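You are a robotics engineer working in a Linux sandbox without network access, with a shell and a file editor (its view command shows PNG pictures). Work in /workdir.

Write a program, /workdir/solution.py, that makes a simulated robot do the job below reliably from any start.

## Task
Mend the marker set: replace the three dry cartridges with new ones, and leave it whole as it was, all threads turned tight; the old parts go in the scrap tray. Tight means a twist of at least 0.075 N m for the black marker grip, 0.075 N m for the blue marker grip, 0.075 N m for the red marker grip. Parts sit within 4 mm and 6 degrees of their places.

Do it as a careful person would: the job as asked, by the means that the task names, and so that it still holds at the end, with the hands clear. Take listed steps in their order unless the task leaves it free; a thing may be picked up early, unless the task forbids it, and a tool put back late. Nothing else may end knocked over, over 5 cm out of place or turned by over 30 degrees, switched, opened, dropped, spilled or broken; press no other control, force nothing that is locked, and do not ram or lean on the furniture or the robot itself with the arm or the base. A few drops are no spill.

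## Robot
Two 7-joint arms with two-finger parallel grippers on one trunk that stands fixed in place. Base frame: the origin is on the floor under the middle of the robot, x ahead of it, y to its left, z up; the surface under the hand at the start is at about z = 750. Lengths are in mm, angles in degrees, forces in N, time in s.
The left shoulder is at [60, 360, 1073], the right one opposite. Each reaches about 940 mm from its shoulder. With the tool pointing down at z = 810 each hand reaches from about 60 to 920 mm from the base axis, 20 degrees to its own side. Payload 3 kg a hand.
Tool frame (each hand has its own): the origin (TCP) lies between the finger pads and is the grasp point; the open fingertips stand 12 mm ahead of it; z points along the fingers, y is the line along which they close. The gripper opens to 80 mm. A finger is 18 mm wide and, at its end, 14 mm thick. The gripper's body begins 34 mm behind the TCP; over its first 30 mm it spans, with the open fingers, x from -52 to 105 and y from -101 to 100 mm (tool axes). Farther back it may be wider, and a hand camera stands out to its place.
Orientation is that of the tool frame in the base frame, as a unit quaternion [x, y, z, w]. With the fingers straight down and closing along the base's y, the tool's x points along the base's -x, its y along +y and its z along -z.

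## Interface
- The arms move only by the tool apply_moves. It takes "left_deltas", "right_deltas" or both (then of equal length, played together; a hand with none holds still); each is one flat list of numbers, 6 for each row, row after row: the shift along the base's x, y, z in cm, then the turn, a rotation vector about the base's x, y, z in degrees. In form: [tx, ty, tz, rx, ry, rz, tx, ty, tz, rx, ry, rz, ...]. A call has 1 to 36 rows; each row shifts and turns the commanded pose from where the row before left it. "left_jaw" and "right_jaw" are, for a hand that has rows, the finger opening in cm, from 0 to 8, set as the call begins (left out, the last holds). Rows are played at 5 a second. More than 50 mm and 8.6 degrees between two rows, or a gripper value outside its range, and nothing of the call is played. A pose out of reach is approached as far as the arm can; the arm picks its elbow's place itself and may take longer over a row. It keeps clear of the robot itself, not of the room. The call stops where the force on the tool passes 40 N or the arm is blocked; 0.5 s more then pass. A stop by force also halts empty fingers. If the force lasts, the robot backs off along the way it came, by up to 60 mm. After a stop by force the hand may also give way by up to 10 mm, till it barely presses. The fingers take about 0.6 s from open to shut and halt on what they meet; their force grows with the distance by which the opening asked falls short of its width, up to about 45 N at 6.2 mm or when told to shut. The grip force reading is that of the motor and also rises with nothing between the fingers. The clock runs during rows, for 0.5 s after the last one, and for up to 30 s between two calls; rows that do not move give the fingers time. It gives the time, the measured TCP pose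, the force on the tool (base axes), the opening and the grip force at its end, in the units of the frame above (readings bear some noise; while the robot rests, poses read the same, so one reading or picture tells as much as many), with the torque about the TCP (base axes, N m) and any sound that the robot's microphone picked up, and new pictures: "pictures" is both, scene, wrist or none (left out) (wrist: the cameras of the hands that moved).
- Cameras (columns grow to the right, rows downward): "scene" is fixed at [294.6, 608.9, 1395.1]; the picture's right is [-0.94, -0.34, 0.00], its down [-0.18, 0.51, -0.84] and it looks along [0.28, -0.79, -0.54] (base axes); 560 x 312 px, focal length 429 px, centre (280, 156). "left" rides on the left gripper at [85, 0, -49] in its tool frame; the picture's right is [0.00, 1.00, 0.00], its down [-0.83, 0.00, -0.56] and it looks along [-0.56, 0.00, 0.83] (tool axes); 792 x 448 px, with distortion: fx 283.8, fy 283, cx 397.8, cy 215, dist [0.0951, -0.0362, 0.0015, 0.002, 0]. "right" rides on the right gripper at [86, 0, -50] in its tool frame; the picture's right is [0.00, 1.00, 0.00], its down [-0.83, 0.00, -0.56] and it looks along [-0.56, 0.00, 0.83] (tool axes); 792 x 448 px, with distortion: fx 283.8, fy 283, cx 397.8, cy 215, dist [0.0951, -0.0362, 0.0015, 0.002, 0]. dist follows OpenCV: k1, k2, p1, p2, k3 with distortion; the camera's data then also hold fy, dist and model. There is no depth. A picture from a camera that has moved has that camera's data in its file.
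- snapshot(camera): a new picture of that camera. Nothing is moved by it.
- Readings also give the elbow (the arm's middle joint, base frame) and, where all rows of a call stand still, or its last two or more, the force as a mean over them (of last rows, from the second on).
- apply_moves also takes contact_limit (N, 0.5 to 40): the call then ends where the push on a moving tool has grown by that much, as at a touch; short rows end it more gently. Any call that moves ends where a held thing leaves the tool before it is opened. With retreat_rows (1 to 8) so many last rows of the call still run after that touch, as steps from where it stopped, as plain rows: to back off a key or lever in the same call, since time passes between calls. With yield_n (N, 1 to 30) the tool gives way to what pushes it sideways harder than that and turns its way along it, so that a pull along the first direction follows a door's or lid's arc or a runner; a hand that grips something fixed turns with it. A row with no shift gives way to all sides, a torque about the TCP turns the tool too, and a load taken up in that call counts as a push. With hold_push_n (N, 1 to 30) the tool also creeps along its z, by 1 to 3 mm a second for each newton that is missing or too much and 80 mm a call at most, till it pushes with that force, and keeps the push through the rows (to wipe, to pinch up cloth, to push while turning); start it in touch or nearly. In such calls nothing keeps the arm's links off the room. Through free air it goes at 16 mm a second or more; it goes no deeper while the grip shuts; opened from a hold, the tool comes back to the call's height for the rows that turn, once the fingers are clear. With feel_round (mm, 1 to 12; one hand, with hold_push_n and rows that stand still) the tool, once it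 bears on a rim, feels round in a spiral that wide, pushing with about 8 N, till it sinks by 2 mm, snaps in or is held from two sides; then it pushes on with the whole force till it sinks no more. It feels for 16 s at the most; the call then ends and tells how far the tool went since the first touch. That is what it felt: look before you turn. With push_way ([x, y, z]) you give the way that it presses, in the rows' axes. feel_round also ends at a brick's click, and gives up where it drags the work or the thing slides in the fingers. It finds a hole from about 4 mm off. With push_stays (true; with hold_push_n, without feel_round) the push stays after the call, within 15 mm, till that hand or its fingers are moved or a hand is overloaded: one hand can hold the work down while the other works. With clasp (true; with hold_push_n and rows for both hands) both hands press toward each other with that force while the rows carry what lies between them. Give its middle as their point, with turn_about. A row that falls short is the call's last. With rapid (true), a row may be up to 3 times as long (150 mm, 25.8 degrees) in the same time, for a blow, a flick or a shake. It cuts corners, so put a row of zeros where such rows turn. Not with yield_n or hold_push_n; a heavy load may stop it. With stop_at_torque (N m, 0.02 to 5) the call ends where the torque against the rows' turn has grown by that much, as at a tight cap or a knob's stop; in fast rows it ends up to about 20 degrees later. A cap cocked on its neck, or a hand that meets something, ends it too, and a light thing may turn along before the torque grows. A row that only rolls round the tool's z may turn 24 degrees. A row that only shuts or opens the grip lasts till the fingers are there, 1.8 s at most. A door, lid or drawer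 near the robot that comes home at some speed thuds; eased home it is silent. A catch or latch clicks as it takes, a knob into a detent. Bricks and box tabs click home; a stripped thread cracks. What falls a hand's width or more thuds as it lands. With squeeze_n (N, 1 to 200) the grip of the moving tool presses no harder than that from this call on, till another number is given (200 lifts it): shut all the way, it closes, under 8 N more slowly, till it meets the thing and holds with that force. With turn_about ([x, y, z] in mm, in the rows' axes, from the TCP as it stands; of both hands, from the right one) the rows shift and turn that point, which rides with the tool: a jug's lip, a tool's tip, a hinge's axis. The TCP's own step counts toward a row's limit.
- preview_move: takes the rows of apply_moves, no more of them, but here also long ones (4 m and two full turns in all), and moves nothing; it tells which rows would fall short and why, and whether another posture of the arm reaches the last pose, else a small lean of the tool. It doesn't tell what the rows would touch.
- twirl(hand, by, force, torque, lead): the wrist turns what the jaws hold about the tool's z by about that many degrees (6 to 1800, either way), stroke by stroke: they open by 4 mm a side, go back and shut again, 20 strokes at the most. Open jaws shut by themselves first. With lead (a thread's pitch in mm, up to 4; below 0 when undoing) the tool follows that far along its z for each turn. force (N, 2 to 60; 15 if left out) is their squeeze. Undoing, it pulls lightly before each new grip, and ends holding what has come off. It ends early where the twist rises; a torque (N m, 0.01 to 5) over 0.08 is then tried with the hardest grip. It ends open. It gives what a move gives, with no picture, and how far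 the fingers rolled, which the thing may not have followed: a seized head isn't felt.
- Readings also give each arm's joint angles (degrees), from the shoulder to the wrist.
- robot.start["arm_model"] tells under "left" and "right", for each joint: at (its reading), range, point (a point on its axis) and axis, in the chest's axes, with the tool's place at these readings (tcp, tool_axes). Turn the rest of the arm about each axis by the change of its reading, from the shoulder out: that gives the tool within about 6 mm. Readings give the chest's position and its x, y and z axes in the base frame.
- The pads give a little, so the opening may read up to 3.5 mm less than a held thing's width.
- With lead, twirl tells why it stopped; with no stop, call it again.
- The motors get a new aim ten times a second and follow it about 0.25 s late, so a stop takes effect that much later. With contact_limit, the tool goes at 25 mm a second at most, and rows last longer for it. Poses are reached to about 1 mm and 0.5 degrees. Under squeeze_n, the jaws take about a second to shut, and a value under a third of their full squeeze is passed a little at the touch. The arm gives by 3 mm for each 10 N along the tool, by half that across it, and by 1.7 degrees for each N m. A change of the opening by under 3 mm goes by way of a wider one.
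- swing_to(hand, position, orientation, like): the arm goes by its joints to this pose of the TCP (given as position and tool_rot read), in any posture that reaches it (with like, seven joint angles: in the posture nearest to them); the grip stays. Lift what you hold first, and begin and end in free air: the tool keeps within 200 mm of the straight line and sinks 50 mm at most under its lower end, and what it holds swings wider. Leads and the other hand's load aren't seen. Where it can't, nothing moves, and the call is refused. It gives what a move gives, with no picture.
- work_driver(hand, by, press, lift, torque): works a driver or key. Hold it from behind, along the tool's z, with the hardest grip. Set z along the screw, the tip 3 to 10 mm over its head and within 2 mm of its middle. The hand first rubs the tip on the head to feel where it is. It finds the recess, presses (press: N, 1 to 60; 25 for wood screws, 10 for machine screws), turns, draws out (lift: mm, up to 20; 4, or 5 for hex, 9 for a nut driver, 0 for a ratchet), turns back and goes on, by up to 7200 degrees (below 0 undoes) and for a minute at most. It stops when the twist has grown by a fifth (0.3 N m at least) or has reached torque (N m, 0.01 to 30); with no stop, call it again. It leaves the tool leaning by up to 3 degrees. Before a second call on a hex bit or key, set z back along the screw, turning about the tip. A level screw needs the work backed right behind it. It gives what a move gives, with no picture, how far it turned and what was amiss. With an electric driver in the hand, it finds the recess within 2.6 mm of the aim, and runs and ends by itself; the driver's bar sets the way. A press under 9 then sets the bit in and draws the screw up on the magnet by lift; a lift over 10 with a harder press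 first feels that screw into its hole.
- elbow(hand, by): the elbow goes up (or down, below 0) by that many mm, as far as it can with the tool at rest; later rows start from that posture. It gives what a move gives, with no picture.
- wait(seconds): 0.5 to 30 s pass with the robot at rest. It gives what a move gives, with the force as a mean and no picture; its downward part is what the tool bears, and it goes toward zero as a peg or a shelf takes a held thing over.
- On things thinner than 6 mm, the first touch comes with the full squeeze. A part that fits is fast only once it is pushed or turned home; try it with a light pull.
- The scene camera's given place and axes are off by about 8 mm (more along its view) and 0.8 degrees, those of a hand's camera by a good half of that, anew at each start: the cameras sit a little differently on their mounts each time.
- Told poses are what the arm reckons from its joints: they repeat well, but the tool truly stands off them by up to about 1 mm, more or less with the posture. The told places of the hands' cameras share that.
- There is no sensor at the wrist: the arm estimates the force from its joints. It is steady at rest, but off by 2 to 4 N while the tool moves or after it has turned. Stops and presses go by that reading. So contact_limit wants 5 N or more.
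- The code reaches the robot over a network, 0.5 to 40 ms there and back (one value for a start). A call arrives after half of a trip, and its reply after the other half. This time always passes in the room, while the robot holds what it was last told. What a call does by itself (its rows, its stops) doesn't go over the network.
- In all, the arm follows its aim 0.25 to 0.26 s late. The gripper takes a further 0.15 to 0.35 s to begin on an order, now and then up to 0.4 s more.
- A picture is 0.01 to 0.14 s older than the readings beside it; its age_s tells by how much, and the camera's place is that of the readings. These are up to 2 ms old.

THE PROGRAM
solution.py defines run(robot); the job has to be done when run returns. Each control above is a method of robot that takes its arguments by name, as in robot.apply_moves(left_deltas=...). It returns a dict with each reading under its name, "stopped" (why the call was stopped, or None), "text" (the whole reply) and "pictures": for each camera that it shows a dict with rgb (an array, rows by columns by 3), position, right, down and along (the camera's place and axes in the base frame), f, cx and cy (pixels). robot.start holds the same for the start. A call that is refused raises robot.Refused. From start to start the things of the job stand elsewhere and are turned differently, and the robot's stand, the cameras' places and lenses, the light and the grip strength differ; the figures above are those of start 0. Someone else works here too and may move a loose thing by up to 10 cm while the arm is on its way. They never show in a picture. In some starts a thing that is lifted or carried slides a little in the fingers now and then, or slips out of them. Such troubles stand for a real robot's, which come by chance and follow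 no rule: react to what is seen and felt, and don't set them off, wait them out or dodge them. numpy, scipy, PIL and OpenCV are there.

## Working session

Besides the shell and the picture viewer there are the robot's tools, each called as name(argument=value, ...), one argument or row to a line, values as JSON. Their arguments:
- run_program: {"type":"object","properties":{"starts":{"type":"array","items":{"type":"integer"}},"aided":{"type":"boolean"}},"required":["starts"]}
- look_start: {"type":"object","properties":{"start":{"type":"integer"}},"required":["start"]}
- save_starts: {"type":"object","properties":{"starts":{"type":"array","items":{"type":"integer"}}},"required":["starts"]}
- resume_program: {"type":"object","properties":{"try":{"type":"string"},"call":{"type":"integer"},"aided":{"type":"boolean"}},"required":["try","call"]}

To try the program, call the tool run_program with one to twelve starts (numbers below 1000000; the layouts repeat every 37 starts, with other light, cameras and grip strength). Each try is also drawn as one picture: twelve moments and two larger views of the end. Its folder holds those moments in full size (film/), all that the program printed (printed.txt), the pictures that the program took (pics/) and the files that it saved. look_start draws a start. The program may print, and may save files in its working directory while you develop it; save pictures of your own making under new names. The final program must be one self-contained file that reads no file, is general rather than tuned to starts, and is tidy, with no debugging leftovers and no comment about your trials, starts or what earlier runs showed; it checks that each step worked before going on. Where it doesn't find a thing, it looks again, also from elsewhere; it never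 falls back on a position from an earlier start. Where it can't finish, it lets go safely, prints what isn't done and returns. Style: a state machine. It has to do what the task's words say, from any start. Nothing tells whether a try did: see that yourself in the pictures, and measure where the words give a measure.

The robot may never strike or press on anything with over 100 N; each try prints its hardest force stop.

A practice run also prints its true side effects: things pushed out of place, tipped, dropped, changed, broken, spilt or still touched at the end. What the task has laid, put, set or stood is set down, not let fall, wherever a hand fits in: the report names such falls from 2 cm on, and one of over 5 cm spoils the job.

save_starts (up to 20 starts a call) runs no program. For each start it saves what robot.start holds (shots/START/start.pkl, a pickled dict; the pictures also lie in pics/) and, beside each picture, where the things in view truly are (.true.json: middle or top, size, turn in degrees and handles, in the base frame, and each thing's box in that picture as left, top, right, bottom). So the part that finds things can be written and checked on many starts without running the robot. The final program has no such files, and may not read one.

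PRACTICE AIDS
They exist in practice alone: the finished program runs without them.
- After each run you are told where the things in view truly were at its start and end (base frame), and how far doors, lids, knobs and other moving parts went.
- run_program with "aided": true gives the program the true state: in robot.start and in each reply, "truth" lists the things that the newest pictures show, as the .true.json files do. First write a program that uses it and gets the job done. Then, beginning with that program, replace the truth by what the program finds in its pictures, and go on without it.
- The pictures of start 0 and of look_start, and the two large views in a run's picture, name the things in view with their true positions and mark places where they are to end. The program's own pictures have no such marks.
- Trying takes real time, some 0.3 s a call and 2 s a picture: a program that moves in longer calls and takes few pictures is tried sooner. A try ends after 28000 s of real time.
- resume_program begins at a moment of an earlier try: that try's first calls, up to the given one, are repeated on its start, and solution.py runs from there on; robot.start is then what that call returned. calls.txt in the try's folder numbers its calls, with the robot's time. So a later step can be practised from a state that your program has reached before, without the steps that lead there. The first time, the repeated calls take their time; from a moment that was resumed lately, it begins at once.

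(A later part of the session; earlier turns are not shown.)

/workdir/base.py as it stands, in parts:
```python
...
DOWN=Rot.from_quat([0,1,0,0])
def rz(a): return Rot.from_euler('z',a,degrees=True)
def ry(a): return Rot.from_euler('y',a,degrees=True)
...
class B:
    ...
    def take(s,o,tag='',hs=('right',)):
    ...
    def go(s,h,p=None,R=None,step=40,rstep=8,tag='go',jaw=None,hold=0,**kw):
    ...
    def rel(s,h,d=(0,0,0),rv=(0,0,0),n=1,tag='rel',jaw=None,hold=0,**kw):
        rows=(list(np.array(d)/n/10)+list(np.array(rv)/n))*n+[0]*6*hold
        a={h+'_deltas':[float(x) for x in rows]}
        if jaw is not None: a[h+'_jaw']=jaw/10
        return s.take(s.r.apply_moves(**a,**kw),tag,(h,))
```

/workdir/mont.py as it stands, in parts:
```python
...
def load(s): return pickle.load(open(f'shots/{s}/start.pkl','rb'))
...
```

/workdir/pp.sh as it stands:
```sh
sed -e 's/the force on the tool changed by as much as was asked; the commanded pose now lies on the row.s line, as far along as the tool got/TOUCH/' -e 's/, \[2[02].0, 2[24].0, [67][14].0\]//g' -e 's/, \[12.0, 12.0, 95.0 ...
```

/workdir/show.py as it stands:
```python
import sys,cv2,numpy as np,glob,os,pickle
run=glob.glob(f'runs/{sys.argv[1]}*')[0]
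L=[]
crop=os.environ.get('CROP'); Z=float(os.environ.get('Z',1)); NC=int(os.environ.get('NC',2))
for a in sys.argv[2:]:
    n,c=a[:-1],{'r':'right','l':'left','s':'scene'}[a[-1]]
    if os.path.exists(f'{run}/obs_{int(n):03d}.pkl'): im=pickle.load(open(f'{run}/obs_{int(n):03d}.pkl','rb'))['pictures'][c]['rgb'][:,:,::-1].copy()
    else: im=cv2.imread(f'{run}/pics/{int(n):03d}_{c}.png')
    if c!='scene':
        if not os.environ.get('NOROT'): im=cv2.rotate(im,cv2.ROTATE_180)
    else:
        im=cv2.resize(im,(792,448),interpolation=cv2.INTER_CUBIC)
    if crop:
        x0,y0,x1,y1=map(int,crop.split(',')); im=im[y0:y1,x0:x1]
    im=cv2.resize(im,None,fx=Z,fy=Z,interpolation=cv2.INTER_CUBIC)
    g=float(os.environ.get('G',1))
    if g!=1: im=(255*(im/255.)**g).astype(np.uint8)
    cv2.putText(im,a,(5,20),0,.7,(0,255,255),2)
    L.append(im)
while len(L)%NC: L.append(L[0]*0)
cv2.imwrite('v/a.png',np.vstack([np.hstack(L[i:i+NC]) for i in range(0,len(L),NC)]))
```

```bash
cd /workdir; sh pp.sh 008
```

```text
1 wait t=164.7 r [579.1, -63.2, 864.7] e[0.3, -0.2, -0] F[0.7, 0.8, 3.6] M[0.03, 0.1, 0.17] w 21.1/26.5 j7 31.9
2 wait t=166.2 r [579.1, -63.2, 864.7] e[0.3, -0.2, -0] F[0.8, 1, 3.7] M[0.01, 0.13, 0.14] w 21.1/26.1 j7 31.9
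3 wait t=167.7 r [579.1, -63.2, 864.7] e[0.3, -0.2, -0] F[0.7, 0.7, 3.6] M[0.07, 0.11, 0.15] w 21.1/26.6 j7 31.9
4 wait t=169.2 r [579.1, -63.2, 864.7] e[0.3, -0.2, -0] F[0.5, 0.8, 3.7] M[0.05, 0.11, 0.12] w 21.1/26.9 j7 31.9
5 rel t=170.9 r [579.1, -63.2, 864.7] e[0.3, -0.2, -0] F[0.4, 0.6, 3.7] M[0.08, 0.08, 0.14] w 21.1/27.1 j7 31.9
6 rel t=172.6 r [579.1, -63.2, 864.7] e[0.3, -0.2, -0] F[0.4, 0.4, 3.4] M[0.06, 0.07, 0.11] w 21.1/27 j7 31.9
7 rel t=174.3 r [579.1, -63.2, 864.7] e[0.3, -0.2, -0] F[0.3, 0.6, 3.4] M[0.05, 0.06, 0.1] w 21.1/26.6 j7 31.9
8 open t=175.4 r [579.1, -63.2, 864.7] e[-0.2, -0.2, 0] F[-0.2, 0.5, 3.1] M[0.14, -0.03, 0.07] w 29.9/0 j7 32.4
9 back t=177.6 r [579.3, -63.5, 864.2] e[60.4, 0.1, 0.1] F[-2.6, 3.4, 3.6] M[-0.07, -0.14, 0.19] w 29.9/0 j7 -23.2
10 grip t=179.9 r [579.3, -63.5, 864.3] e[60.3, 0.2, -0] F[-3.1, 3, 3.5] M[-0.03, -0.22, 0.24] w 21.8/7.6 j7 -23.2
11 turn t=183.4 r [579.2, -63.6, 863.7] e[-59.7, 0.4, -0.1] F[5.5, -1.1, 1.7] M[0.18, 0.39, -0.05] w 21.8/7.2 j7 86.6
   T [('red barrel', [579, -63, 792], -95, 0, [755, 829]), ('red grip', [579, -64, 857], -11, 0, [827, 888])]
12 open t=184.5 r [579.2, -63.6, 863.7] e[-59.7, 0.4, -0.1] F[5.6, -1.2, 1.9] M[0.12, 0.4, -0.04] w 29.6/0 j7 86.6
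13 back t=186.4 r [579.4, -63.4, 863.7] e[60.3, 0.3, -0.1] F[-4.6, 3.2, 1.8] M[-0.09, -0.38, 0.19] w 29.6/0.1 j7 -23
14 grip t=188.7 r [579.5, -63.5, 863.8] e[60.3, 0.3, -0.1] F[-3.8, 3, 2] M[-0.17, -0.34, 0.16] w 21.4/8.3 j7 -22.9
15 turn t=192.2 r [579.3, -63.3, 863.2] e[-59.8, 0.5, -0.3] F[6.4, -1.5, 3.1] M[0.18, 0.53, -0.18] w 21.4/8.4 j7 86.5
   T [('red barrel', [579, -63, 792], -95, 0, [755, 829]), ('red grip', [579, -63, 856], -131, 0, [826, 887])]
16 open t=193.1 r [579.4, -63.3, 862.2] e[-59.9, 0.4, 0.2] F[6.8, -2.5, -0.2] M[0.4, 0.57, -0.14] w 29.6/0.1 j7 86.7
17 back t=194.8 r [579.3, -62.5, 862.4] e[60.5, 0.4, -0.2] F[-5, 3.1, 2.3] M[-0.08, -0.51, 0.24] w 29.6/0 j7 -22.8
18 grip t=197.8 r [579.3, -62.7, 862.4] e[60.4, 0.4, -0.2] F[-4.4, 2.4, 2] M[-0.12, -0.47, 0.27] w 21.8/5.7 j7 -22.7
19 turn t=201.3 r [579.5, -63.1, 861.7] e[-59.5, 0.4, -0.2] F[6.4, -3, 1] M[0.33, 0.45, -0.18] w 21.8/5.3 j7 86.3
   T [('red barrel', [579, -63, 792], -95, 0, [755, 829]), ('red grip', [579, -63, 856], 109, 0, [825, 886])]
20 open t=202.2 r [579.5, -63.2, 861.3] e[-59.5, 0.4, -0.2] F[6.8, -2.4, 1.4] M[0.3, 0.41, -0.23] w 29.6/0 j7 86.3
21 back t=203.9 r [578.6, -62.5, 861.5] e[60.7, 0.5, -0.2] F[-3.5, 4.5, 1.7] M[-0.29, -0.39, 0.21] w 29.6/0 j7 -22.8
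22 grip t=206.4 r [578.7, -62.8, 861.4] e[60.5, 0.5, -0.1] F[-2.9, 4.1, 1.9] M[-0.28, -0.25, 0.31] w 21.8/8.4 j7 -22.6
23 turn t=209.9 r [579.6, -63.6, 860.7] e[-59.9, 0.4, 0] F[6.5, -2.5, 3.7] M[0.26, 0.59, -0.21] w 21.8/8.3 j7 86.6
   T [('red barrel', [579, -63, 792], -95, 0, [755, 829]), ('red grip', [579, -63, 855], -12, 0, [825, 886])]
24 open t=211.1 r [579.7, -63.6, 860.6] e[-60, 0.4, 0] F[6.8, -2.4, 3.7] M[0.26, 0.47, -0.25] w 29.6/0 j7 86.8
25 back t=212.8 r [579, -62.6, 860.8] e[60.7, 0.6, -0.1] F[-5.3, 3.8, 6.2] M[-0.08, -0.58, 0.19] w 29.6/0 j7 -22.7
26 grip t=215.1 r [579.1, -63, 860.9] e[60.2, 0.5, -0.1] F[-4.9, 3.6, 5.8] M[-0.24, -0.43, 0.11] w 21.8/9 j7 -22.4
27 turn t=218.6 r [579.3, -63.4, 860.1] e[-59.7, 0.4, 0] F[6.5, -0.1, 4.7] M[0, 0.7, -0.24] w 21.8/8.9 j7 86.5
   T [('red barrel', [579, -63, 792], -94, 0, [755, 829]), ('red grip', [579, -64, 855], -53, 0, [824, 885])]
28 open t=219.7 r [579.4, -63.4, 860.1] e[-60, 0.4, 0] F[7.4, -0.3, 4.6] M[0.06, 0.72, -0.33] w 29.9/0.1 j7 86.7
29 back t=221.4 r [579.3, -62.2, 860.7] e[60.3, 0.3, -0.3] F[-4.4, 1.6, 9.1] M[0.16, -0.37, 0.2] w 29.9/0.1 j7 -22.2
30 grip t=223.7 r [579.3, -63, 860.8] e[60.2, 0.2, 0.1] F[-3.6, 1.6, 9] M[0.23, -0.32, 0.07] w 21.8/9.2 j7 -22.6
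31 turn t=227.2 r [579.4, -63.5, 859.9] e[-59.9, 0.2, 0] F[4.8, -2.5, 7] M[0.33, 0.4, -0.09] w 21.8/8.6 j7 86.8
   T [('red barrel', [579, -63, 792], -95, 0, [755, 829]), ('red grip', [579, -63, 855], -53, 0, [824, 885])]
32 open t=228.8 r [579.3, -63.6, 860.2] e[-59.8, 0.2, -0.1] F[5.7, -2.6, 0.7] M[0.32, 0.49, -0.16] w 29.9/0.1 j7 86.8
33 back t=230.6 r [580.4, -63.4, 860.7] e[60.5, 0.3, 0] F[-3.2, 1.8, 10.5] M[0.09, -0.21, 0.19] w 29.9/0.1 j7 -22.8
34 grip t=232.9 r [579.6, -62.6, 860.6] e[60.3, 0.2, 0.3] F[-4.9, 2.3, 10.7] M[-0.06, -0.27, 0.16] w 22.1/6.1 j7 -22.9
35 turn t=234.8 r [579.4, -62.7, 860.5] e[30.4, 0.1, 0.1] F[-1.4, 0.5, 9.2] M[0.33, -0.11, 0.12] w 22.1/6 j7 4.5
   T [('red barrel', [579, -63, 792], -92, 0, [755, 829]), ('red grip', [579, -63, 855], 31, 0, [825, 886])]
36 turn t=236.8 r [580, -62.5, 860.4] e[0.5, 0.3, 0] F[2.4, 0.7, 7.3] M[0.07, 0.14, 0.02] w 22.1/6.1 j7 31.7
   T [('red barrel', [579, -63, 792], -94, 1, [755, 829]), ('red grip', [580, -63, 855], 2, 1, [824, 886])]
37 turn t=238.7 r [580.1, -62.7, 860.2] e[-29.5, 0.4, 0] F[1.9, 0.1, 7.4] M[0.12, 0.24, -0.07] w 22.1/5.6 j7 59
   T [('red barrel', [579, -63, 792], -94, 1, [755, 829]), ('red grip', [580, -63, 855], -29, 1, [824, 886])]
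38 turn t=240.6 r [579.6, -63.6, 859.9] e[-59.7, 0.2, 0.3] F[7.4, -1.8, 4.6] M[0.22, 0.61, -0.16] w 22.1/6 j7 86.7
   T [('red barrel', [579, -63, 792], -94, 0, [755, 829]), ('red grip', [580, -63, 855], -59, 0, [824, 885])]
39 open t=241.7 r [580.1, -63.3, 859.9] e[-59.6, 0.4, -0.1] F[6.9, -1.8, 6.9] M[0.21, 0.69, -0.17] w 30.3/0.1 j7 86.5
40 back t=243.4 r [579.6, -62.9, 860.6] e[60.7, 0.4, -0] F[-2.5, 2.8, 9.8] M[-0.01, -0.18, 0.05] w 30.3/0 j7 -22.9
41 grip t=246 r [579.3, -62.8, 860.6] e[60.7, -0.2, 0] F[-2.9, 2.6, 9] M[0.13, -0.16, 0.22] w 22.1/8.2 j7 -23
42 turn t=247.9 r [579.5, -62.8, 860.5] e[30.5, 0.1, -0.2] F[-2.2, 2.9, 7.9] M[-0.01, -0.22, 0.11] w 22.1/8 j7 4.7
   T [('red barrel', [579, -63, 792], -92, 0, [755, 829]), ('red grip', [580, -63, 855], 32, 0, [825, 886])]
43 turn t=249.8 r [579.5, -63.2, 860.3] e[0.6, 0.2, 0] F[1.7, 1.2, 8] M[-0.06, 0.17, -0.08] w 22.1/8.5 j7 31.6
   T [('red barrel', [579, -63, 792], -94, 0, [755, 829]), ('red grip', [580, -63, 855], 2, 0, [824, 886])]
44 turn t=251.7 r [579.4, -63.3, 860.3] e[-29.5, 0.2, -0.1] F[4.5, 1.3, 4.5] M[0.01, 0.52, -0.16] w 22.1/8.1 j7 59
   T [('red barrel', [579, -63, 792], -94, 0, [755, 829]), ('red grip', [580, -63, 855], -28, 0, [824, 885])]
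45 turn t=253.7 r [579.6, -63.3, 860.1] e[-59.6, 0.2, 0] F[4.6, -1.2, 5.3] M[0.13, 0.57, -0.2] w 22.1/8.5 j7 86.7
   T [('red barrel', [579, -63, 792], -95, 0, [755, 829]), ('red grip', [580, -63, 855], -58, 0, [824, 885])]
46 open t=255.8 r [579.5, -63.4, 860.4] e[-59.7, 0.1, -0.1] F[6, 0, -0.9] M[0.07, 0.48, -0.19] w 30.3/0 j7 86.8
```

```bash
cd /workdir; cat > solution.py <<'E'
exec(open('/workdir/base.py').read())
def run(robot):
    b=B(robot); b.watch=['red marker b','red marker g']
    def mz(n=4):
        v=[]
        for i in range(n):
            o=robot.wait(seconds=0.5); v.append(o['right_moment'][2])
        return np.array(v)
    b.rel('right',jaw=30,tag='open')
    b.rel('right',(0,0,0.7),tag='up')
    o=b.take(robot.twirl(hand='right',by=1080,force=15,torque=0.12,lead=2),'twirl')
    print(o['text'].split('\n')[-6:])
    b.rel('right',pictures='wrist')
    for sq in [3,5,8,12,16,22,30,45]:
        print('SQUEEZE',sq)
        b.go('right',[579.3,-63.3,862],rz(20)*DOWN,tag='back',jaw=30)
        b.rel('right',jaw=0,squeeze_n=sq,tag='grip',hold=4)
        b.rel('right',(0,0,0),(0,0,-40),n=10,hold=1,pictures='wrist',tag='turn')
        a=mz()
        b.rel('right',jaw=30,tag='open',pictures='wrist')
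        c=mz()
        print('   MZ',a,c,round(a.mean()-c.mean(),3))
E
sed -i 's/^        if o.get(.stopped.): line/        if o.get("sound") or o.get("heard"): line+=" SOUND "+str(o.get("sound"))\n&/' base.py
```

```text
(no output)
```

resume_program(
  try="007_start0",
  call=89,
  aided=true,
)

```text
start 0: the program ran to its end; ended at 356 s after 100 calls; force stops 0; side effects: none; picture: runs/009_start0/film.png
truly, at the start (base frame, mm): black marker barrel middle [579.0, 53.0, 792.0], turned -90.0 degrees; ink cartridge middle [692.0, 41.0, 802.0], turned -88.0 degrees; blue marker barrel middle [579.0, -5.0, 792.0], turned -90.0 degrees; ink cartridge middle [689.0, 127.0, 802.0], turned -88.0 degrees; red marker barrel middle [579.0, -63.0, 792.0], turned -90.0 degrees; ink cartridge middle [691.0, 84.0, 802.0], turned -88.0 degrees; black marker grip middle [579.0, 53.0, 854.0], turned -90.0 degrees; black marker cap middle [579.0, 53.0, 876.0], turned -90.0 degrees; blue marker grip middle [579.0, -5.0, 854.0], turned -90.0 degrees; blue marker cap middle [579.0, -5.0, 876.0], turned -90.0 degrees; red marker grip middle [579.0, -63.0, 854.0], turned -90.0 degrees; red marker cap middle [579.0, -63.0, 876.0], turned -90.0 degrees; scrap tray top [606.0, -204.0, 754.0], turned -68.0 degrees; scrap tray middle [606.0, -204.0, 761.0], turned -68.0 degrees; refill holder middle [575.0, -5.0, 767.0], turned -90.0 degrees; cartridge holder middle [705.0, 85.0, 765.0], turned -88.0 degrees
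truly, at the end (base frame, mm): black marker barrel middle [579.0, 53.0, 792.0], turned -90.0 degrees; ink cartridge middle [692.0, 41.0, 802.0], turned -88.0 degrees; blue marker barrel middle [579.0, -5.0, 792.0], turned -90.0 degrees; ink cartridge middle [689.0, 127.0, 802.0], turned -88.0 degrees; red marker barrel middle [579.0, -63.0, 792.0], turned -96.0 degrees; ink cartridge middle [691.0, 84.0, 802.0], turned -88.0 degrees; black marker grip middle [579.0, 53.0, 854.0], turned -90.0 degrees; black marker cap middle [579.0, 53.0, 876.0], turned -90.0 degrees; blue marker grip middle [579.0, -5.0, 854.0], turned -90.0 degrees; blue marker cap middle [579.0, -5.0, 876.0], turned -90.0 degrees; red marker grip middle [579.0, -63.0, 854.0], turned 102.0 degrees; red marker cap middle [579.0, -63.0, 876.0], turned 102.0 degrees; dry cartridge middle [579.0, -63.0, 806.0], turned -11.0 degrees; scrap tray top [606.0, -204.0, 754.0], turned -68.0 degrees; refill holder middle [575.0, -5.0, 767.0], turned -90.0 degrees; scrap tray middle [606.0, -204.0, 761.0], turned -68.0 degrees
t=315.3 r [579.1, -63.4, 862.1] e[-19.8, -0.1, 0.2] F[3.7, 1.6, 1.6] M[0.04, 0.37, -0.02] w 21.4/21.6 j7 47.5
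   T [('red marker barrel', [579.0, -63.0, 792.0], -97.0, 0, [755.0, 829.0], [20.0, 24.0, 74.0]), ('red marker grip', [579.0, -63.0, 854.0], 102.0, 0, [823.0, 884.0], [22.0, 22.0, 61.0])]
28 open t=320.9 r [579.2, -63.5, 862.1] e[-20.0, -0.1, 0.2] F[4.2, 0.9, 1.7] M[0.0, 0.32, -0.18] w 34.3/0.1 j7 47.8
   T [('red marker barrel', [579.0, -63.0, 792.0], -96.0, 0, [755.0, 829.0], [20.0, 24.0, 74.0]), ('red marker grip', [579.0, -63.0, 854.0], 102.0, 0, [823.0, 884.0], [22.0, 22.0, 61.0])]
   MZ [ 0.   -0.02 -0.02 -0.02] [-0.15 -0.18 -0.18 -0.18] 0.157
SQUEEZE 30
29 back t=326.7 r [579.2, -63.5, 862.0] e[19.9, -0.1, -0.1] F[-1.4, 1.5, 3.2] M[0.1, -0.12, 0.07] w 30.3/0.1 j7 11.4
30 grip t=328.8 r [579.2, -63.5, 862.0] e[20.1, 0.3, -0.2] F[-1.1, 1.9, 3.3] M[-0.01, -0.05, 0.0] w 21.1/26.7 j7 11.3
31 turn t=331.5 r [579.3, -63.4, 862.1] e[-19.7, 0.4, 0.1] F[3.5, -0.1, 1.8] M[0.17, 0.26, 0.03] w 21.4/27.0 j7 47.4
   T [('red marker barrel', [579.0, -63.0, 792.0], -97.0, 0, [755.0, 829.0], [20.0, 24.0, 74.0]), ('red marker grip', [579.0, -63.0, 854.0], 101.0, 0, [823.0, 884.0], [22.0, 22.0, 61.0])]
32 open t=336.7 r [579.3, -63.4, 862.1] e[-20.4, 0.4, 0.1] F[3.1, 0.7, 1.8] M[0.09, 0.26, -0.14] w 30.3/0.1 j7 48.1
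   T [('red marker barrel', [579.0, -63.0, 792.0], -96.0, 0, [755.0, 829.0], [20.0, 24.0, 74.0]), ('red marker grip', [579.0, -63.0, 854.0], 102.0, 0, [823.0, 884.0], [22.0, 22.0, 61.0])]
   MZ [0.02 0.03 0.01 0.  ] [-0.15 -0.2  -0.15 -0.18] 0.185
SQUEEZE 45
33 back t=342.4 r [579.3, -63.3, 861.7] e[20.3, -0.2, -0.0] F[-0.3, 2.0, 3.5] M[0.02, 0.0, -0.01] w 30.3/0.0 j7 11.2
34 grip t=344.3 r [579.2, -63.4, 861.7] e[20.3, -0.2, -0.2] F[-0.2, 1.9, 3.6] M[0.09, -0.08, 0.15] w 20.7/44.8 j7 11.2
35 turn t=347.0 r [579.3, -63.4, 861.8] e[-19.0, -0.2, -0.1] F[2.3, 1.6, 1.6] M[-0.09, 0.18, 0.3] w 21.1/45.1 j7 47.5
   T [('red marker barrel', [579.0, -63.0, 792.0], -98.0, 0, [755.0, 829.0], [20.0, 24.0, 74.0]), ('red marker grip', [579.0, -63.0, 854.0], 100.0, 0, [823.0, 884.0], [22.0, 22.0, 61.0])]
36 open t=352.2 r [579.3, -63.4, 861.8] e[-19.8, -0.2, -0.1] F[2.8, 1.5, 1.3] M[-0.17, 0.2, -0.12] w 30.3/0.0 j7 48.2
   T [('red marker barrel', [579.0, -63.0, 792.0], -96.0, 0, [755.0, 829.0], [20.0, 24.0, 74.0]), ('red marker grip', [579.0, -63.0, 854.0], 102.0, 0, [823.0, 884.0], [22.0, 22.0, 61.0])]
   MZ [0.32 0.32 0.31 0.32] [-0.09 -0.11 -0.07 -0.07] 0.402
```

```bash
cd /workdir; sh pp.sh 009
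```

```text
1 open t=164.3 r [579.1, -63.2, 864.7] e[-0.2, -0.2, 0] F[0.6, 1, 3.2] M[0.04, 0.09, 0.09] w 29.9/0.3 j7 32.4
2 up t=165 r [579, -63.2, 865.8] e[-0.2, -0.2, 0] F[1, 0.8, 3.1] M[0.03, 0.11, -0.01] w 29.9/0.2 j7 32.4
3 twirl t=227.1 STOP[the twist at the wrist rose to the torque asked for] r [578.6, -63.5, 862.3] e[25.3, 0.6, -0.1] F[-1.9, 0.2, 2.9] M[0.17, -0.13, 0.13] w 34.3/0.2 j7 6.1
   TEXT ['fingers rolled: 748', 'strokes: 7']
['right_elbow: [246, -262.1, 1322]', 'chest position: [-0, -0.1, 1073.2]', 'chest axes: [[1, 0, 0], [0, 1, 0], [0, 0, 1]]', 'fingers rolled: 748', 'strokes: 7', 'stopped: the twist at the wrist rose to the torque asked for']
4 rel t=227.8 r [578.6, -63.5, 862.3] e[25.3, 0.6, -0.1] F[-1.8, 0.5, 2.8] M[0.17, -0.11, 0.13] w 34.3/0 j7 6.1
   T [('red barrel', [579, -63, 792], -94, 0, [755, 829]), ('red grip', [579, -63, 854], 105, 0, [823, 884])]
SQUEEZE 3
5 back t=229.1 r [579.3, -63.4, 862.2] e[20, -0.2, -0.2] F[-1.6, 0.5, 2.8] M[0.07, -0.17, 0.13] w 30.3/0.1 j7 11.1
6 grip t=231.6 r [579.3, -63.4, 862.2] e[20, -0.2, -0.2] F[-1.5, 0.4, 3.2] M[0.06, -0.13, 0.15] w 22.1/4.8 j7 11.1
7 turn t=234.3 r [579.5, -63.3, 862.3] e[-19.7, -0.4, -0.1] F[3.1, -1.1, 3] M[0.29, 0.25, 0.06] w 22.1/4.9 j7 47.6
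   T [('red barrel', [579, -63, 792], -95, 0, [755, 829]), ('red grip', [579, -63, 854], 103, 0, [823, 884])]
8 open t=239.4 r [579.5, -63.3, 862.3] e[-20.1, -0.3, 0.1] F[3.2, -0.6, 2.3] M[0.29, 0.29, -0.02] w 29.9/0.2 j7 48
   T [('red barrel', [579, -63, 792], -95, 0, [755, 829]), ('red grip', [579, -63, 854], 103, 0, [823, 884])]
   MZ [0.05 0.04 0.04 0.04] [-0.01 -0.02 -0.04 -0.06] 0.075
SQUEEZE 5
9 back t=245.2 r [579.5, -63.4, 862.3] e[20.4, 0.2, 0] F[-1.1, 2.2, 1.3] M[0.04, -0.17, 0.06] w 29.9/0 j7 10.7
10 grip t=248.3 r [579.5, -63.5, 862.2] e[20.3, 0.2, 0] F[-1.4, 2.5, 1] M[-0.03, -0.12, 0.05] w 21.8/8.3 j7 10.8
11 turn t=251 r [579.7, -63.5, 862.3] e[-19.8, 0.2, 0.1] F[2.1, 1.2, 0.4] M[-0.08, 0.07, -0.05] w 22.1/4.9 j7 47.4
   T [('red barrel', [579, -63, 792], -96, 0, [755, 829]), ('red grip', [579, -63, 854], 103, 0, [823, 884])]
12 open t=256.1 r [579.7, -63.5, 862.3] e[-19.7, 0.2, 0.1] F[2.2, 1.6, -0.1] M[-0.09, 0.15, -0.12] w 29.9/0.1 j7 47.4
   T [('red barrel', [579, -63, 792], -95, 0, [755, 829]), ('red grip', [579, -63, 854], 103, 0, [823, 884])]
   MZ [-0.05 -0.06 -0.05 -0.05] [-0.14 -0.13 -0.13 -0.13] 0.08
SQUEEZE 8
13 back t=261.7 r [579.3, -63.3, 861.9] e[20, 0.1, -0.1] F[-0.7, 1.8, 1.2] M[-0.05, -0.05, -0.01] w 29.9/0 j7 11.4
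14 grip t=264 r [579, -63.5, 861.8] e[20, 0.1, -0.1] F[-0.5, 2, 1.2] M[-0.06, -0.01, 0.04] w 21.8/7.4 j7 11.4
15 turn t=266.7 r [579.2, -63.4, 861.9] e[-20.1, 0.1, -0] F[3.1, 0.4, 3.3] M[0.04, 0.3, 0.01] w 21.8/9.1 j7 48.1
   T [('red barrel', [579, -63, 792], -96, 0, [755, 829]), ('red grip', [579, -63, 854], 102, 0, [823, 884])]
16 open t=271.8 r [579.2, -63.4, 861.9] e[-20.1, 0.1, -0] F[3.6, 0.2, 3.2] M[0.03, 0.31, -0.02] w 29.9/0 j7 48
   T [('red barrel', [579, -63, 792], -95, 0, [755, 829]), ('red grip', [579, -63, 854], 103, 0, [823, 884])]
   MZ [0.03 0.01 0.01 0.01] [-0.02  0.02  0.   -0.01] 0.018
SQUEEZE 12
17 back t=277.6 r [579.3, -63.7, 862] e[20.1, -0.1, -0.2] F[-0.4, 3.2, 2.7] M[-0.21, -0.19, -0.08] w 29.9/0.1 j7 11.6
18 grip t=280.1 r [579.2, -63.6, 862.1] e[20.1, -0.1, -0.2] F[-0.3, 2.6, 2.3] M[-0.13, -0.05, 0] w 21.8/12.1 j7 11.6
19 turn t=282.8 r [579.3, -63.4, 862.1] e[-19.8, -0, -0.1] F[2.1, 0.3, 2.3] M[0.09, 0.19, 0.07] w 21.8/12.7 j7 48.1
   T [('red barrel', [579, -63, 792], -96, 0, [755, 829]), ('red grip', [579, -63, 854], 102, 0, [823, 884])]
20 open t=287.9 r [579.2, -63.4, 862.1] e[-19.8, -0, -0.1] F[1.2, 0.5, 2.4] M[0.13, 0.16, 0.01] w 29.6/0 j7 48.1
   T [('red barrel', [579, -63, 792], -96, 0, [755, 829]), ('red grip', [579, -63, 854], 103, 0, [823, 884])]
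   MZ [0.09 0.12 0.12 0.1 ] [-0.02 -0.02 -0.03 -0.04] 0.135
SQUEEZE 16
21 back t=293.5 r [579.3, -63.3, 861.8] e[20.1, -0.1, -0.2] F[-2.5, 1.1, 1.6] M[0.06, -0.21, 0.07] w 29.6/0 j7 11.8
22 grip t=295.8 r [579.2, -63.3, 861.9] e[19.7, -0.1, -0.1] F[-2.2, 1.3, 1.1] M[0.07, -0.21, 0.13] w 21.8/13.2 j7 12.2
23 turn t=298.5 r [579.4, -63.4, 861.9] e[-20, -0.1, -0.1] F[2, -0.7, 1.4] M[0.21, 0.21, 0] w 21.8/14.8 j7 48.6
   T [('red barrel', [579, -63, 792], -96, 0, [755, 829]), ('red grip', [579, -63, 854], 102, 0, [823, 884])]
24 open t=304.7 r [579.4, -63.4, 861.9] e[-20, -0.1, -0.1] F[1.6, -0.7, 1.5] M[0.19, 0.18, -0.07] w 29.6/0.1 j7 48.5
   T [('red barrel', [579, -63, 792], -96, 0, [755, 829]), ('red grip', [579, -63, 854], 102, 0, [823, 884])]
   MZ [ 0.01  0.02 -0.01  0.  ] [-0.08 -0.1  -0.12 -0.11] 0.108
SQUEEZE 22
25 back t=310.5 r [578.7, -63.4, 861.9] e[19.9, -0, 0.2] F[0.3, 0.4, 2.3] M[0.18, 0.15, 0.15] w 29.6/0.2 j7 10.9
26 grip t=312.6 r [579, -63.5, 862] e[19.9, -0, 0.2] F[0.9, 0.8, 1.9] M[0.17, 0.14, 0.16] w 21.4/21 j7 10.8
27 turn t=315.3 r [579.1, -63.4, 862.1] e[-19.8, -0.1, 0.2] F[3.7, 1.6, 1.6] M[0.04, 0.37, -0.02] w 21.4/21.6 j7 47.5
   T [('red barrel', [579, -63, 792], -97, 0, [755, 829]), ('red grip', [579, -63, 854], 102, 0, [823, 884])]
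28 open t=320.9 r [579.2, -63.5, 862.1] e[-20, -0.1, 0.2] F[4.2, 0.9, 1.7] M[0, 0.32, -0.18] w 34.3/0.1 j7 47.8
   T [('red barrel', [579, -63, 792], -96, 0, [755, 829]), ('red grip', [579, -63, 854], 102, 0, [823, 884])]
   MZ [ 0.   -0.02 -0.02 -0.02] [-0.15 -0.18 -0.18 -0.18] 0.157
SQUEEZE 30
29 back t=326.7 r [579.2, -63.5, 862] e[19.9, -0.1, -0.1] F[-1.4, 1.5, 3.2] M[0.1, -0.12, 0.07] w 30.3/0.1 j7 11.4
30 grip t=328.8 r [579.2, -63.5, 862] e[20.1, 0.3, -0.2] F[-1.1, 1.9, 3.3] M[-0.01, -0.05, 0] w 21.1/26.7 j7 11.3
31 turn t=331.5 r [579.3, -63.4, 862.1] e[-19.7, 0.4, 0.1] F[3.5, -0.1, 1.8] M[0.17, 0.26, 0.03] w 21.4/27 j7 47.4
   T [('red barrel', [579, -63, 792], -97, 0, [755, 829]), ('red grip', [579, -63, 854], 101, 0, [823, 884])]
32 open t=336.7 r [579.3, -63.4, 862.1] e[-20.4, 0.4, 0.1] F[3.1, 0.7, 1.8] M[0.09, 0.26, -0.14] w 30.3/0.1 j7 48.1
   T [('red barrel', [579, -63, 792], -96, 0, [755, 829]), ('red grip', [579, -63, 854], 102, 0, [823, 884])]
   MZ [0.02 0.03 0.01 0.  ] [-0.15 -0.2  -0.15 -0.18] 0.185
SQUEEZE 45
33 back t=342.4 r [579.3, -63.3, 861.7] e[20.3, -0.2, -0] F[-0.3, 2, 3.5] M[0.02, 0, -0.01] w 30.3/0 j7 11.2
34 grip t=344.3 r [579.2, -63.4, 861.7] e[20.3, -0.2, -0.2] F[-0.2, 1.9, 3.6] M[0.09, -0.08, 0.15] w 20.7/44.8 j7 11.2
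35 turn t=347 r [579.3, -63.4, 861.8] e[-19, -0.2, -0.1] F[2.3, 1.6, 1.6] M[-0.09, 0.18, 0.3] w 21.1/45.1 j7 47.5
   T [('red barrel', [579, -63, 792], -98, 0, [755, 829]), ('red grip', [579, -63, 854], 100, 0, [823, 884])]
36 open t=352.2 r [579.3, -63.4, 861.8] e[-19.8, -0.2, -0.1] F[2.8, 1.5, 1.3] M[-0.17, 0.2, -0.12] w 30.3/0 j7 48.2
   T [('red barrel', [579, -63, 792], -96, 0, [755, 829]), ('red grip', [579, -63, 854], 102, 0, [823, 884])]
   MZ [0.32 0.32 0.31 0.32] [-0.09 -0.11 -0.07 -0.07] 0.402
```

```bash
cd /workdir; cat > solution.py <<'E'
exec(open('/workdir/base.py').read())
import time
def run(robot):
    b=B(robot); b.watch=[]
    def pv(**k):
        t=time.time()
        try: o=robot.preview_move(**k); print({a:v for a,v in o.items() if a!='truth'},time.time()-t)
        except robot.Refused as e: print('REF',e)
    pv(right_deltas=[10,10,-10,0,0,0])
    pv(right_deltas=[10,10,-10,0,0,0, 40,0,0,0,0,0, -40,0,0,0,0,0])
    pv(right_deltas=[0,0,0,0,0,170, 0,0,0,0,0,170])
    pv(right_deltas=[0,0,0,0,0,-170])
    pv(right_deltas=[0,40,0,0,0,0])
    pv(right_deltas=[0,0,0,0,-8,0]*12)
    b.go('right',[560,-170,1000],DOWN,jaw=24)
    b.go('left',[560,60,1075],rz(-90)*ry(-56)*DOWN,pictures='wrist')
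    b.go('right',[560,-170,1000],rz(90)*DOWN)
    b.go('left',pictures='wrist')
    b.go('right',[560,-170,1000],rz(180)*DOWN)
    b.go('left',pictures='wrist')
    b.rel('right',(0,0,0),(0,0,90),n=12)
    b.go('left',pictures='wrist')
    o=robot.snapshot(camera='left'); print({a:v for a,v in o.items() if a not in('truth','pictures')})
E
```

```text
(no output)
```

run_program(
  starts=[0],
  aided=true,
)

```text
start 0: the program ran to its end; ended at 18 s after 15 calls; force stops 0; side effects: none; picture: runs/010_start0/film.png
truly, at the start (base frame, mm): black marker barrel middle [579.0, 53.0, 792.0], turned -90.0 degrees; ink cartridge middle [692.0, 41.0, 802.0], turned -88.0 degrees; blue marker barrel middle [579.0, -5.0, 792.0], turned -90.0 degrees; ink cartridge middle [689.0, 127.0, 802.0], turned -88.0 degrees; red marker barrel middle [579.0, -63.0, 792.0], turned -90.0 degrees; ink cartridge middle [691.0, 84.0, 802.0], turned -88.0 degrees; black marker grip middle [579.0, 53.0, 854.0], turned -90.0 degrees; black marker cap middle [579.0, 53.0, 876.0], turned -90.0 degrees; blue marker grip middle [579.0, -5.0, 854.0], turned -90.0 degrees; blue marker cap middle [579.0, -5.0, 876.0], turned -90.0 degrees; red marker grip middle [579.0, -63.0, 854.0], turned -90.0 degrees; red marker cap middle [579.0, -63.0, 876.0], turned -90.0 degrees; scrap tray top [606.0, -204.0, 754.0], turned -68.0 degrees; scrap tray middle [606.0, -204.0, 761.0], turned -68.0 degrees; refill holder middle [575.0, -5.0, 767.0], turned -90.0 degrees; cartridge holder middle [705.0, 85.0, 765.0], turned -88.0 degrees
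truly, at the end (base frame, mm): black marker barrel middle [579.0, 53.0, 792.0], turned -90.0 degrees; ink cartridge middle [692.0, 41.0, 802.0], turned -88.0 degrees; blue marker barrel middle [579.0, -5.0, 792.0], turned -90.0 degrees; ink cartridge middle [689.0, 127.0, 802.0], turned -88.0 degrees; red marker barrel middle [579.0, -63.0, 792.0], turned -90.0 degrees; ink cartridge middle [691.0, 84.0, 802.0], turned -88.0 degrees; black marker grip middle [579.0, 53.0, 854.0], turned -90.0 degrees; black marker cap middle [579.0, 53.0, 876.0], turned -90.0 degrees; blue marker grip middle [579.0, -5.0, 854.0], turned -90.0 degrees; blue marker cap middle [579.0, -5.0, 876.0], turned -90.0 degrees; red marker grip middle [579.0, -63.0, 854.0], turned -90.0 degrees; red marker cap middle [579.0, -63.0, 876.0], turned -90.0 degrees; scrap tray top [606.0, -204.0, 754.0], turned -68.0 degrees; scrap tray middle [606.0, -204.0, 761.0], turned -68.0 degrees; refill holder middle [575.0, -5.0, 767.0], turned -90.0 degrees; cartridge holder middle [705.0, 85.0, 765.0], turned -88.0 degrees
 0.3594632148742676
{'stopped': None, 'text': 'right hand would fall short: row 2 (row 2: joint 2, 7 at its end (1 is at the shoulder); short by 2.0 mm and 57.0 degrees; another posture of the arm reaches the last pose)', 'right hand would fall short': 'row 2 (row 2: joint 2, 7 at its end (1 is at the shoulder); short by 2.0 mm and 57.0 degrees; another posture of the arm reaches the last pose)', 'pictures': {}} 0.6429517269134521
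{'stopped': None, 'text': 'right hand would fall short: row 1 (row 1: joint 2, 7 at its end (1 is at the shoulder); short by 1.0 mm and 12.0 degrees; another posture of the arm reaches the last pose)', 'right hand would fall short': 'row 1 (row 1: joint 2, 7 at its end (1 is at the shoulder); short by 1.0 mm and 12.0 degrees; another posture of the arm reaches the last pose)', 'pictures': {}} 0.37230801582336426
{'stopped': None, 'text': 'right hand would fall short: row 1 (row 1: the arm would meet the other arm; short by 50.0 mm and 0.0 degrees; no clear posture reaches the last pose from here; it does with the tool turned by [21.0, 21.0, 0.0] degrees about the base axes)', 'right hand would fall short': 'row 1 (row 1: the arm would meet the other arm; short by 50.0 mm and 0.0 degrees; no clear posture reaches the last pose from here; it does with the tool turned by [21.0, 21.0, 0.0] degrees about the base axes)', 'pictures': {}} 0.2434399127960205
{'stopped': None, 'text': 'every row is in reach', 'every row is in reach': '', 'pictures': {}} 0.19051837921142578
1 go t=1.4 r [560.0, -169.8, 1000.0] e[-0.1, 0.2, -0.1] F[1.2, 2.3, 1.0] M[-0.28, -0.09, 0.0] w 23.5/0.0 j7 21.6
2 go t=4.5 l [559.4, 59.6, 1075.0] e[-90.8, -56.1, 0.7] F[-0.1, -0.7, -0.5] M[-0.2, 0.13, 0.32] w 79.9/0.0 j7 -115.6
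3 go t=7.4 r [560.0, -170.1, 1000.0] e[90.2, 0.1, 0.2] F[-7.8, 4.4, 2.2] M[-0.32, -0.54, 0.19] w 23.5/0.0 j7 -68.7
4 go t=8.1 l [560.2, 61.3, 1074.8] e[-90.3, -56.1, 0.3] F[0.1, -1.4, -0.5] M[-0.3, 0.14, 0.14] w 79.9/0.0 j7 -115.4
5 go t=11.1 r [560.1, -170.6, 1000.1] e[-179.7, 0.1, -0.3] F[-10.2, 5.6, 2.0] M[-0.28, -0.72, 0.25] w 23.5/0.0 j7 -159.2
6 go t=11.8 l [560.2, 61.3, 1074.8] e[-90.3, -56.1, 0.3] F[0.9, -0.9, -0.1] M[-0.19, 0.02, 0.15] w 79.9/0.1 j7 -115.4
7 rel t=17.3 r [559.8, -169.5, 999.5] e[-89.8, 0.2, 0.0] F[-6.6, 4.0, 3.4] M[-0.33, -0.59, 0.17] w 23.5/0.1 j7 -206.1
8 go t=18.0 l [560.0, 60.8, 1075.0] e[-90.3, -56.1, 0.3] F[-0.9, -1.4, -0.2] M[-0.12, 0.1, 0.21] w 79.9/0.0 j7 -115.4
{'stopped': None, 'text': 'taken', 'taken': ''}
```

```bash
cd /workdir; sh pp.sh 010; G=0.7 python3 show.py 010 2l 4l 6l 8l
```

```text
{'stopped': None, 'text': 'every row is in reach', 'every row is in reach': '', 'pictures': {}} 0.12839961051940918
{'stopped': None, 'text': 'right hand would fall short: row 2, 3 (row 2: the arm is stretched; short by 188 mm and 0 degrees; another posture of the arm reaches the last pose)', 'right hand would fall short': 'row 2, 3 (row 2: the arm is stretched; short by 188 mm and 0 degrees; another posture of the arm reaches the last pose)', 'pictures': {}} 0.3594632148742676
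{'stopped': None, 'text': 'right hand would fall short: row 2 (row 2: joint 2, 7 at its end (1 is at the shoulder); short by 2 mm and 57 degrees; another posture of the arm reaches the last pose)', 'right hand would fall short': 'row 2 (row 2: joint 2, 7 at its end (1 is at the shoulder); short by 2 mm and 57 degrees; another posture of the arm reaches the last pose)', 'pictures': {}} 0.6429517269134521
{'stopped': None, 'text': 'right hand would fall short: row 1 (row 1: joint 2, 7 at its end (1 is at the shoulder); short by 1 mm and 12 degrees; another posture of the arm reaches the last pose)', 'right hand would fall short': 'row 1 (row 1: joint 2, 7 at its end (1 is at the shoulder); short by 1 mm and 12 degrees; another posture of the arm reaches the last pose)', 'pictures': {}} 0.37230801582336426
{'stopped': None, 'text': 'right hand would fall short: row 1 (row 1: the arm would meet the other arm; short by 50 mm and 0 degrees; no clear posture reaches the last pose from here; it does with the tool turned by [21, 21, 0] degrees about the base axes)', 'right hand would fall short': 'row 1 (row 1: the arm would meet the other arm; short by 50 mm and 0 degrees; no clear posture reaches the last pose from here; it does with the tool turned by [21, 21, 0] degrees about the base axes)', 'pictures': {}} 0.2434399127960205
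{'stopped': None, 'text': 'every row is in reach', 'every row is in reach': '', 'pictures': {}} 0.19051837921142578
1 go t=1.4 r [560, -169.8, 1000] e[-0.1, 0.2, -0.1] F[1.2, 2.3, 1] M[-0.28, -0.09, 0] w 23.5/0 j7 21.6
2 go t=4.5 l [559.4, 59.6, 1075] e[-90.8, -56.1, 0.7] F[-0.1, -0.7, -0.5] M[-0.2, 0.13, 0.32] w 79.9/0 j7 -115.6
3 go t=7.4 r [560, -170.1, 1000] e[90.2, 0.1, 0.2] F[-7.8, 4.4, 2.2] M[-0.32, -0.54, 0.19] w 23.5/0 j7 -68.7
4 go t=8.1 l [560.2, 61.3, 1074.8] e[-90.3, -56.1, 0.3] F[0.1, -1.4, -0.5] M[-0.3, 0.14, 0.14] w 79.9/0 j7 -115.4
5 go t=11.1 r [560.1, -170.6, 1000.1] e[-179.7, 0.1, -0.3] F[-10.2, 5.6, 2] M[-0.28, -0.72, 0.25] w 23.5/0 j7 -159.2
6 go t=11.8 l [560.2, 61.3, 1074.8] e[-90.3, -56.1, 0.3] F[0.9, -0.9, -0.1] M[-0.19, 0.02, 0.15] w 79.9/0.1 j7 -115.4
7 rel t=17.3 r [559.8, -169.5, 999.5] e[-89.8, 0.2, 0] F[-6.6, 4, 3.4] M[-0.33, -0.59, 0.17] w 23.5/0.1 j7 -206.1
8 go t=18 l [560, 60.8, 1075] e[-90.3, -56.1, 0.3] F[-0.9, -1.4, -0.2] M[-0.12, 0.1, 0.21] w 79.9/0 j7 -115.4
{'stopped': None, 'text': 'taken', 'taken': ''}
```

View /workdir/v/a.png

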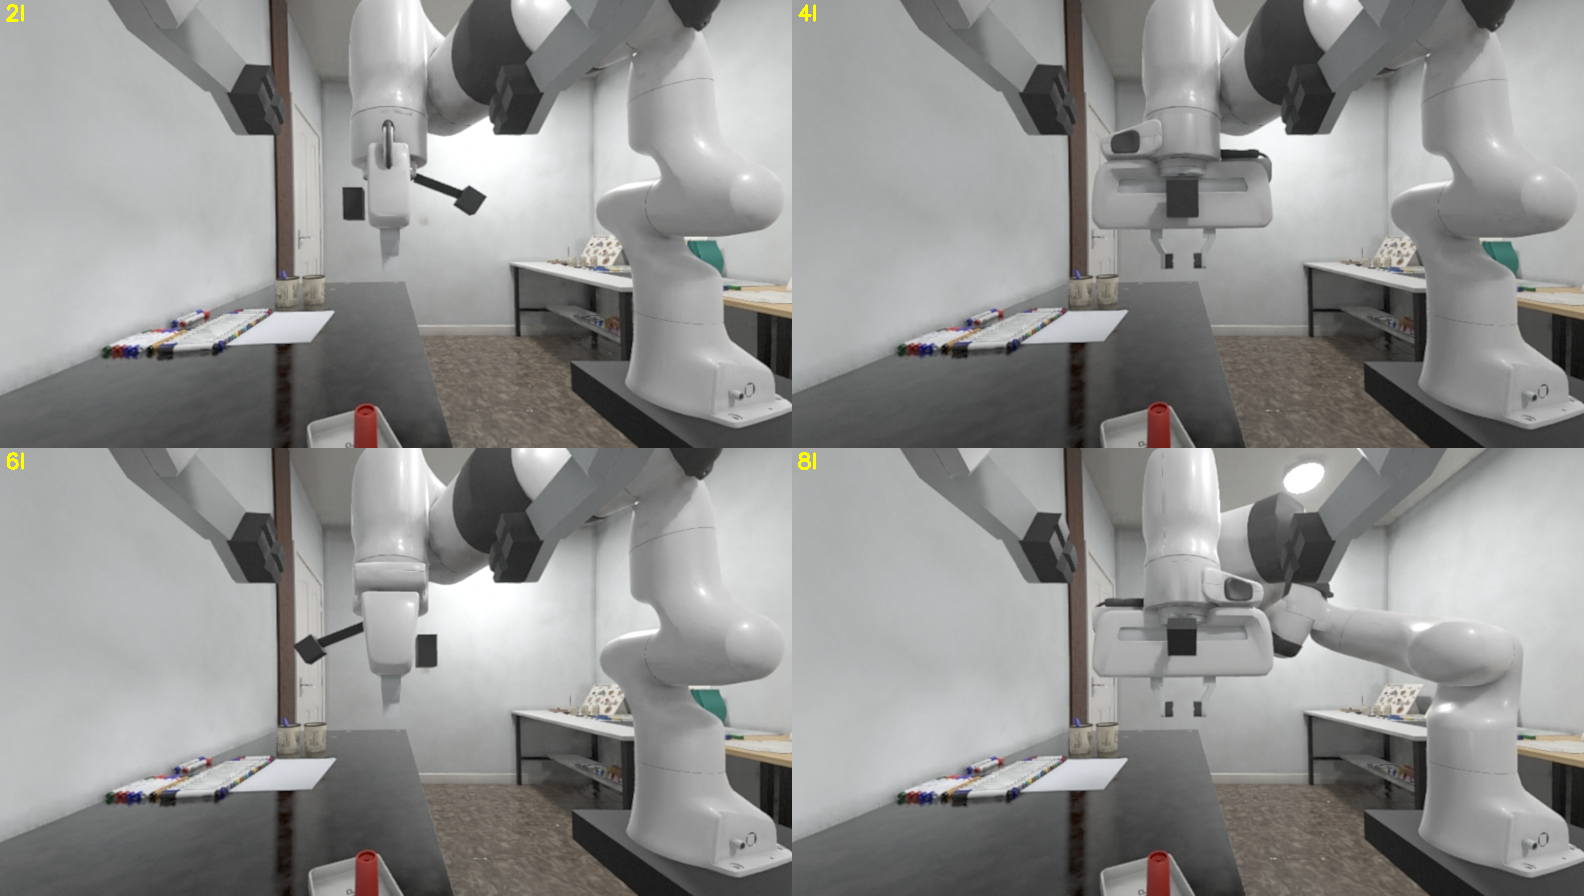

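```bash
cd /workdir; cat > cam0.py <<'E'
import numpy as np,cv2,pickle
from scipy.spatial.transform import Rotation as Rot
def proj(p,X):
    C=np.array([p['right'],p['down'],p['along']]); q=(X-p['position'])@C.T
    x=q[...,0]/q[...,2]; y=q[...,1]/q[...,2]
    k1,k2,p1,p2,_=p.get('dist',np.zeros(5)); r2=x*x+y*y; f=1+k1*r2+k2*r2*r2
    xd=x*f+2*p1*x*y+p2*(r2+2*x*x); yd=y*f+p1*(r2+2*y*y)+2*p2*x*y
    bad=(r2>2.6)|(q[...,2]<1)
    u=np.stack([p['f']*xd+p['cx'],p.get('fy',p['f'])*yd+p['cy']],-1); u[bad]=-100
    return u
def rect(p,X):
    u=proj(p,X).astype(np.float32); return cv2.remap(p['rgb'][:,:,::-1].copy(),u[...,0],u[...,1],cv2.INTER_CUBIC)
E
python3 - <<'E'
from cam0 import *
L=[]
for n,ax in ((2,0),(4,1)):
    o=pickle.load(open(f'runs/010_start0/obs_{n:03d}.pkl','rb')); p=o['pictures']['left']
    R=Rot.from_quat(o['right_tool_rot']); t=np.array(o['right_position'])
    a,z=np.meshgrid(np.arange(-130,130,1/3),np.arange(-230,30,1/3))
    X=np.zeros(a.shape+(3,)); X[...,ax]=a; X[...,2]=z
    im=rect(p,X@R.as_matrix().T+t)
    for v in range(-120,130,20): cv2.line(im,((v+130)*3,0),((v+130)*3,780),(0,200,0) if v else (0,0,255),1); cv2.putText(im,str(v),((v+130)*3,770),0,.4,(0,0,255))
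    for v in range(-220,30,20): cv2.line(im,(0,(v+230)*3),(780,(v+230)*3),(0,200,0) if v else (0,0,255),1); cv2.putText(im,str(v),(0,(v+230)*3),0,.4,(0,0,255))
    L.append(im)
top=np.hstack(L)
d=pickle.load(open('shots/0/start.pkl','rb'))
L=[]
for c in ('left','right'):
    y,x=np.meshgrid(np.arange(300,-480,-1.),np.arange(500,-200,-1.))
    X=np.stack([x+579,y-5,x*0+750],-1); im=rect(d['pictures'][c],X); im=(255*(im/255.)**.6).astype(np.uint8)
    for v in range(-400,301,100): cv2.line(im,(300-v,0),(300-v,700),(0,200,0),1); cv2.putText(im,str(v),(300-v,690),0,.4,(0,0,255))
    for v in range(-100,501,100): cv2.line(im,(0,500-v),(780,500-v),(0,200,0),1); cv2.putText(im,str(v),(0,500-v),0,.4,(0,0,255))
    L.append(im)
cv2.imwrite('v/a.png',np.vstack([top,np.hstack(L)]))
E
```

```text
(no output)
```

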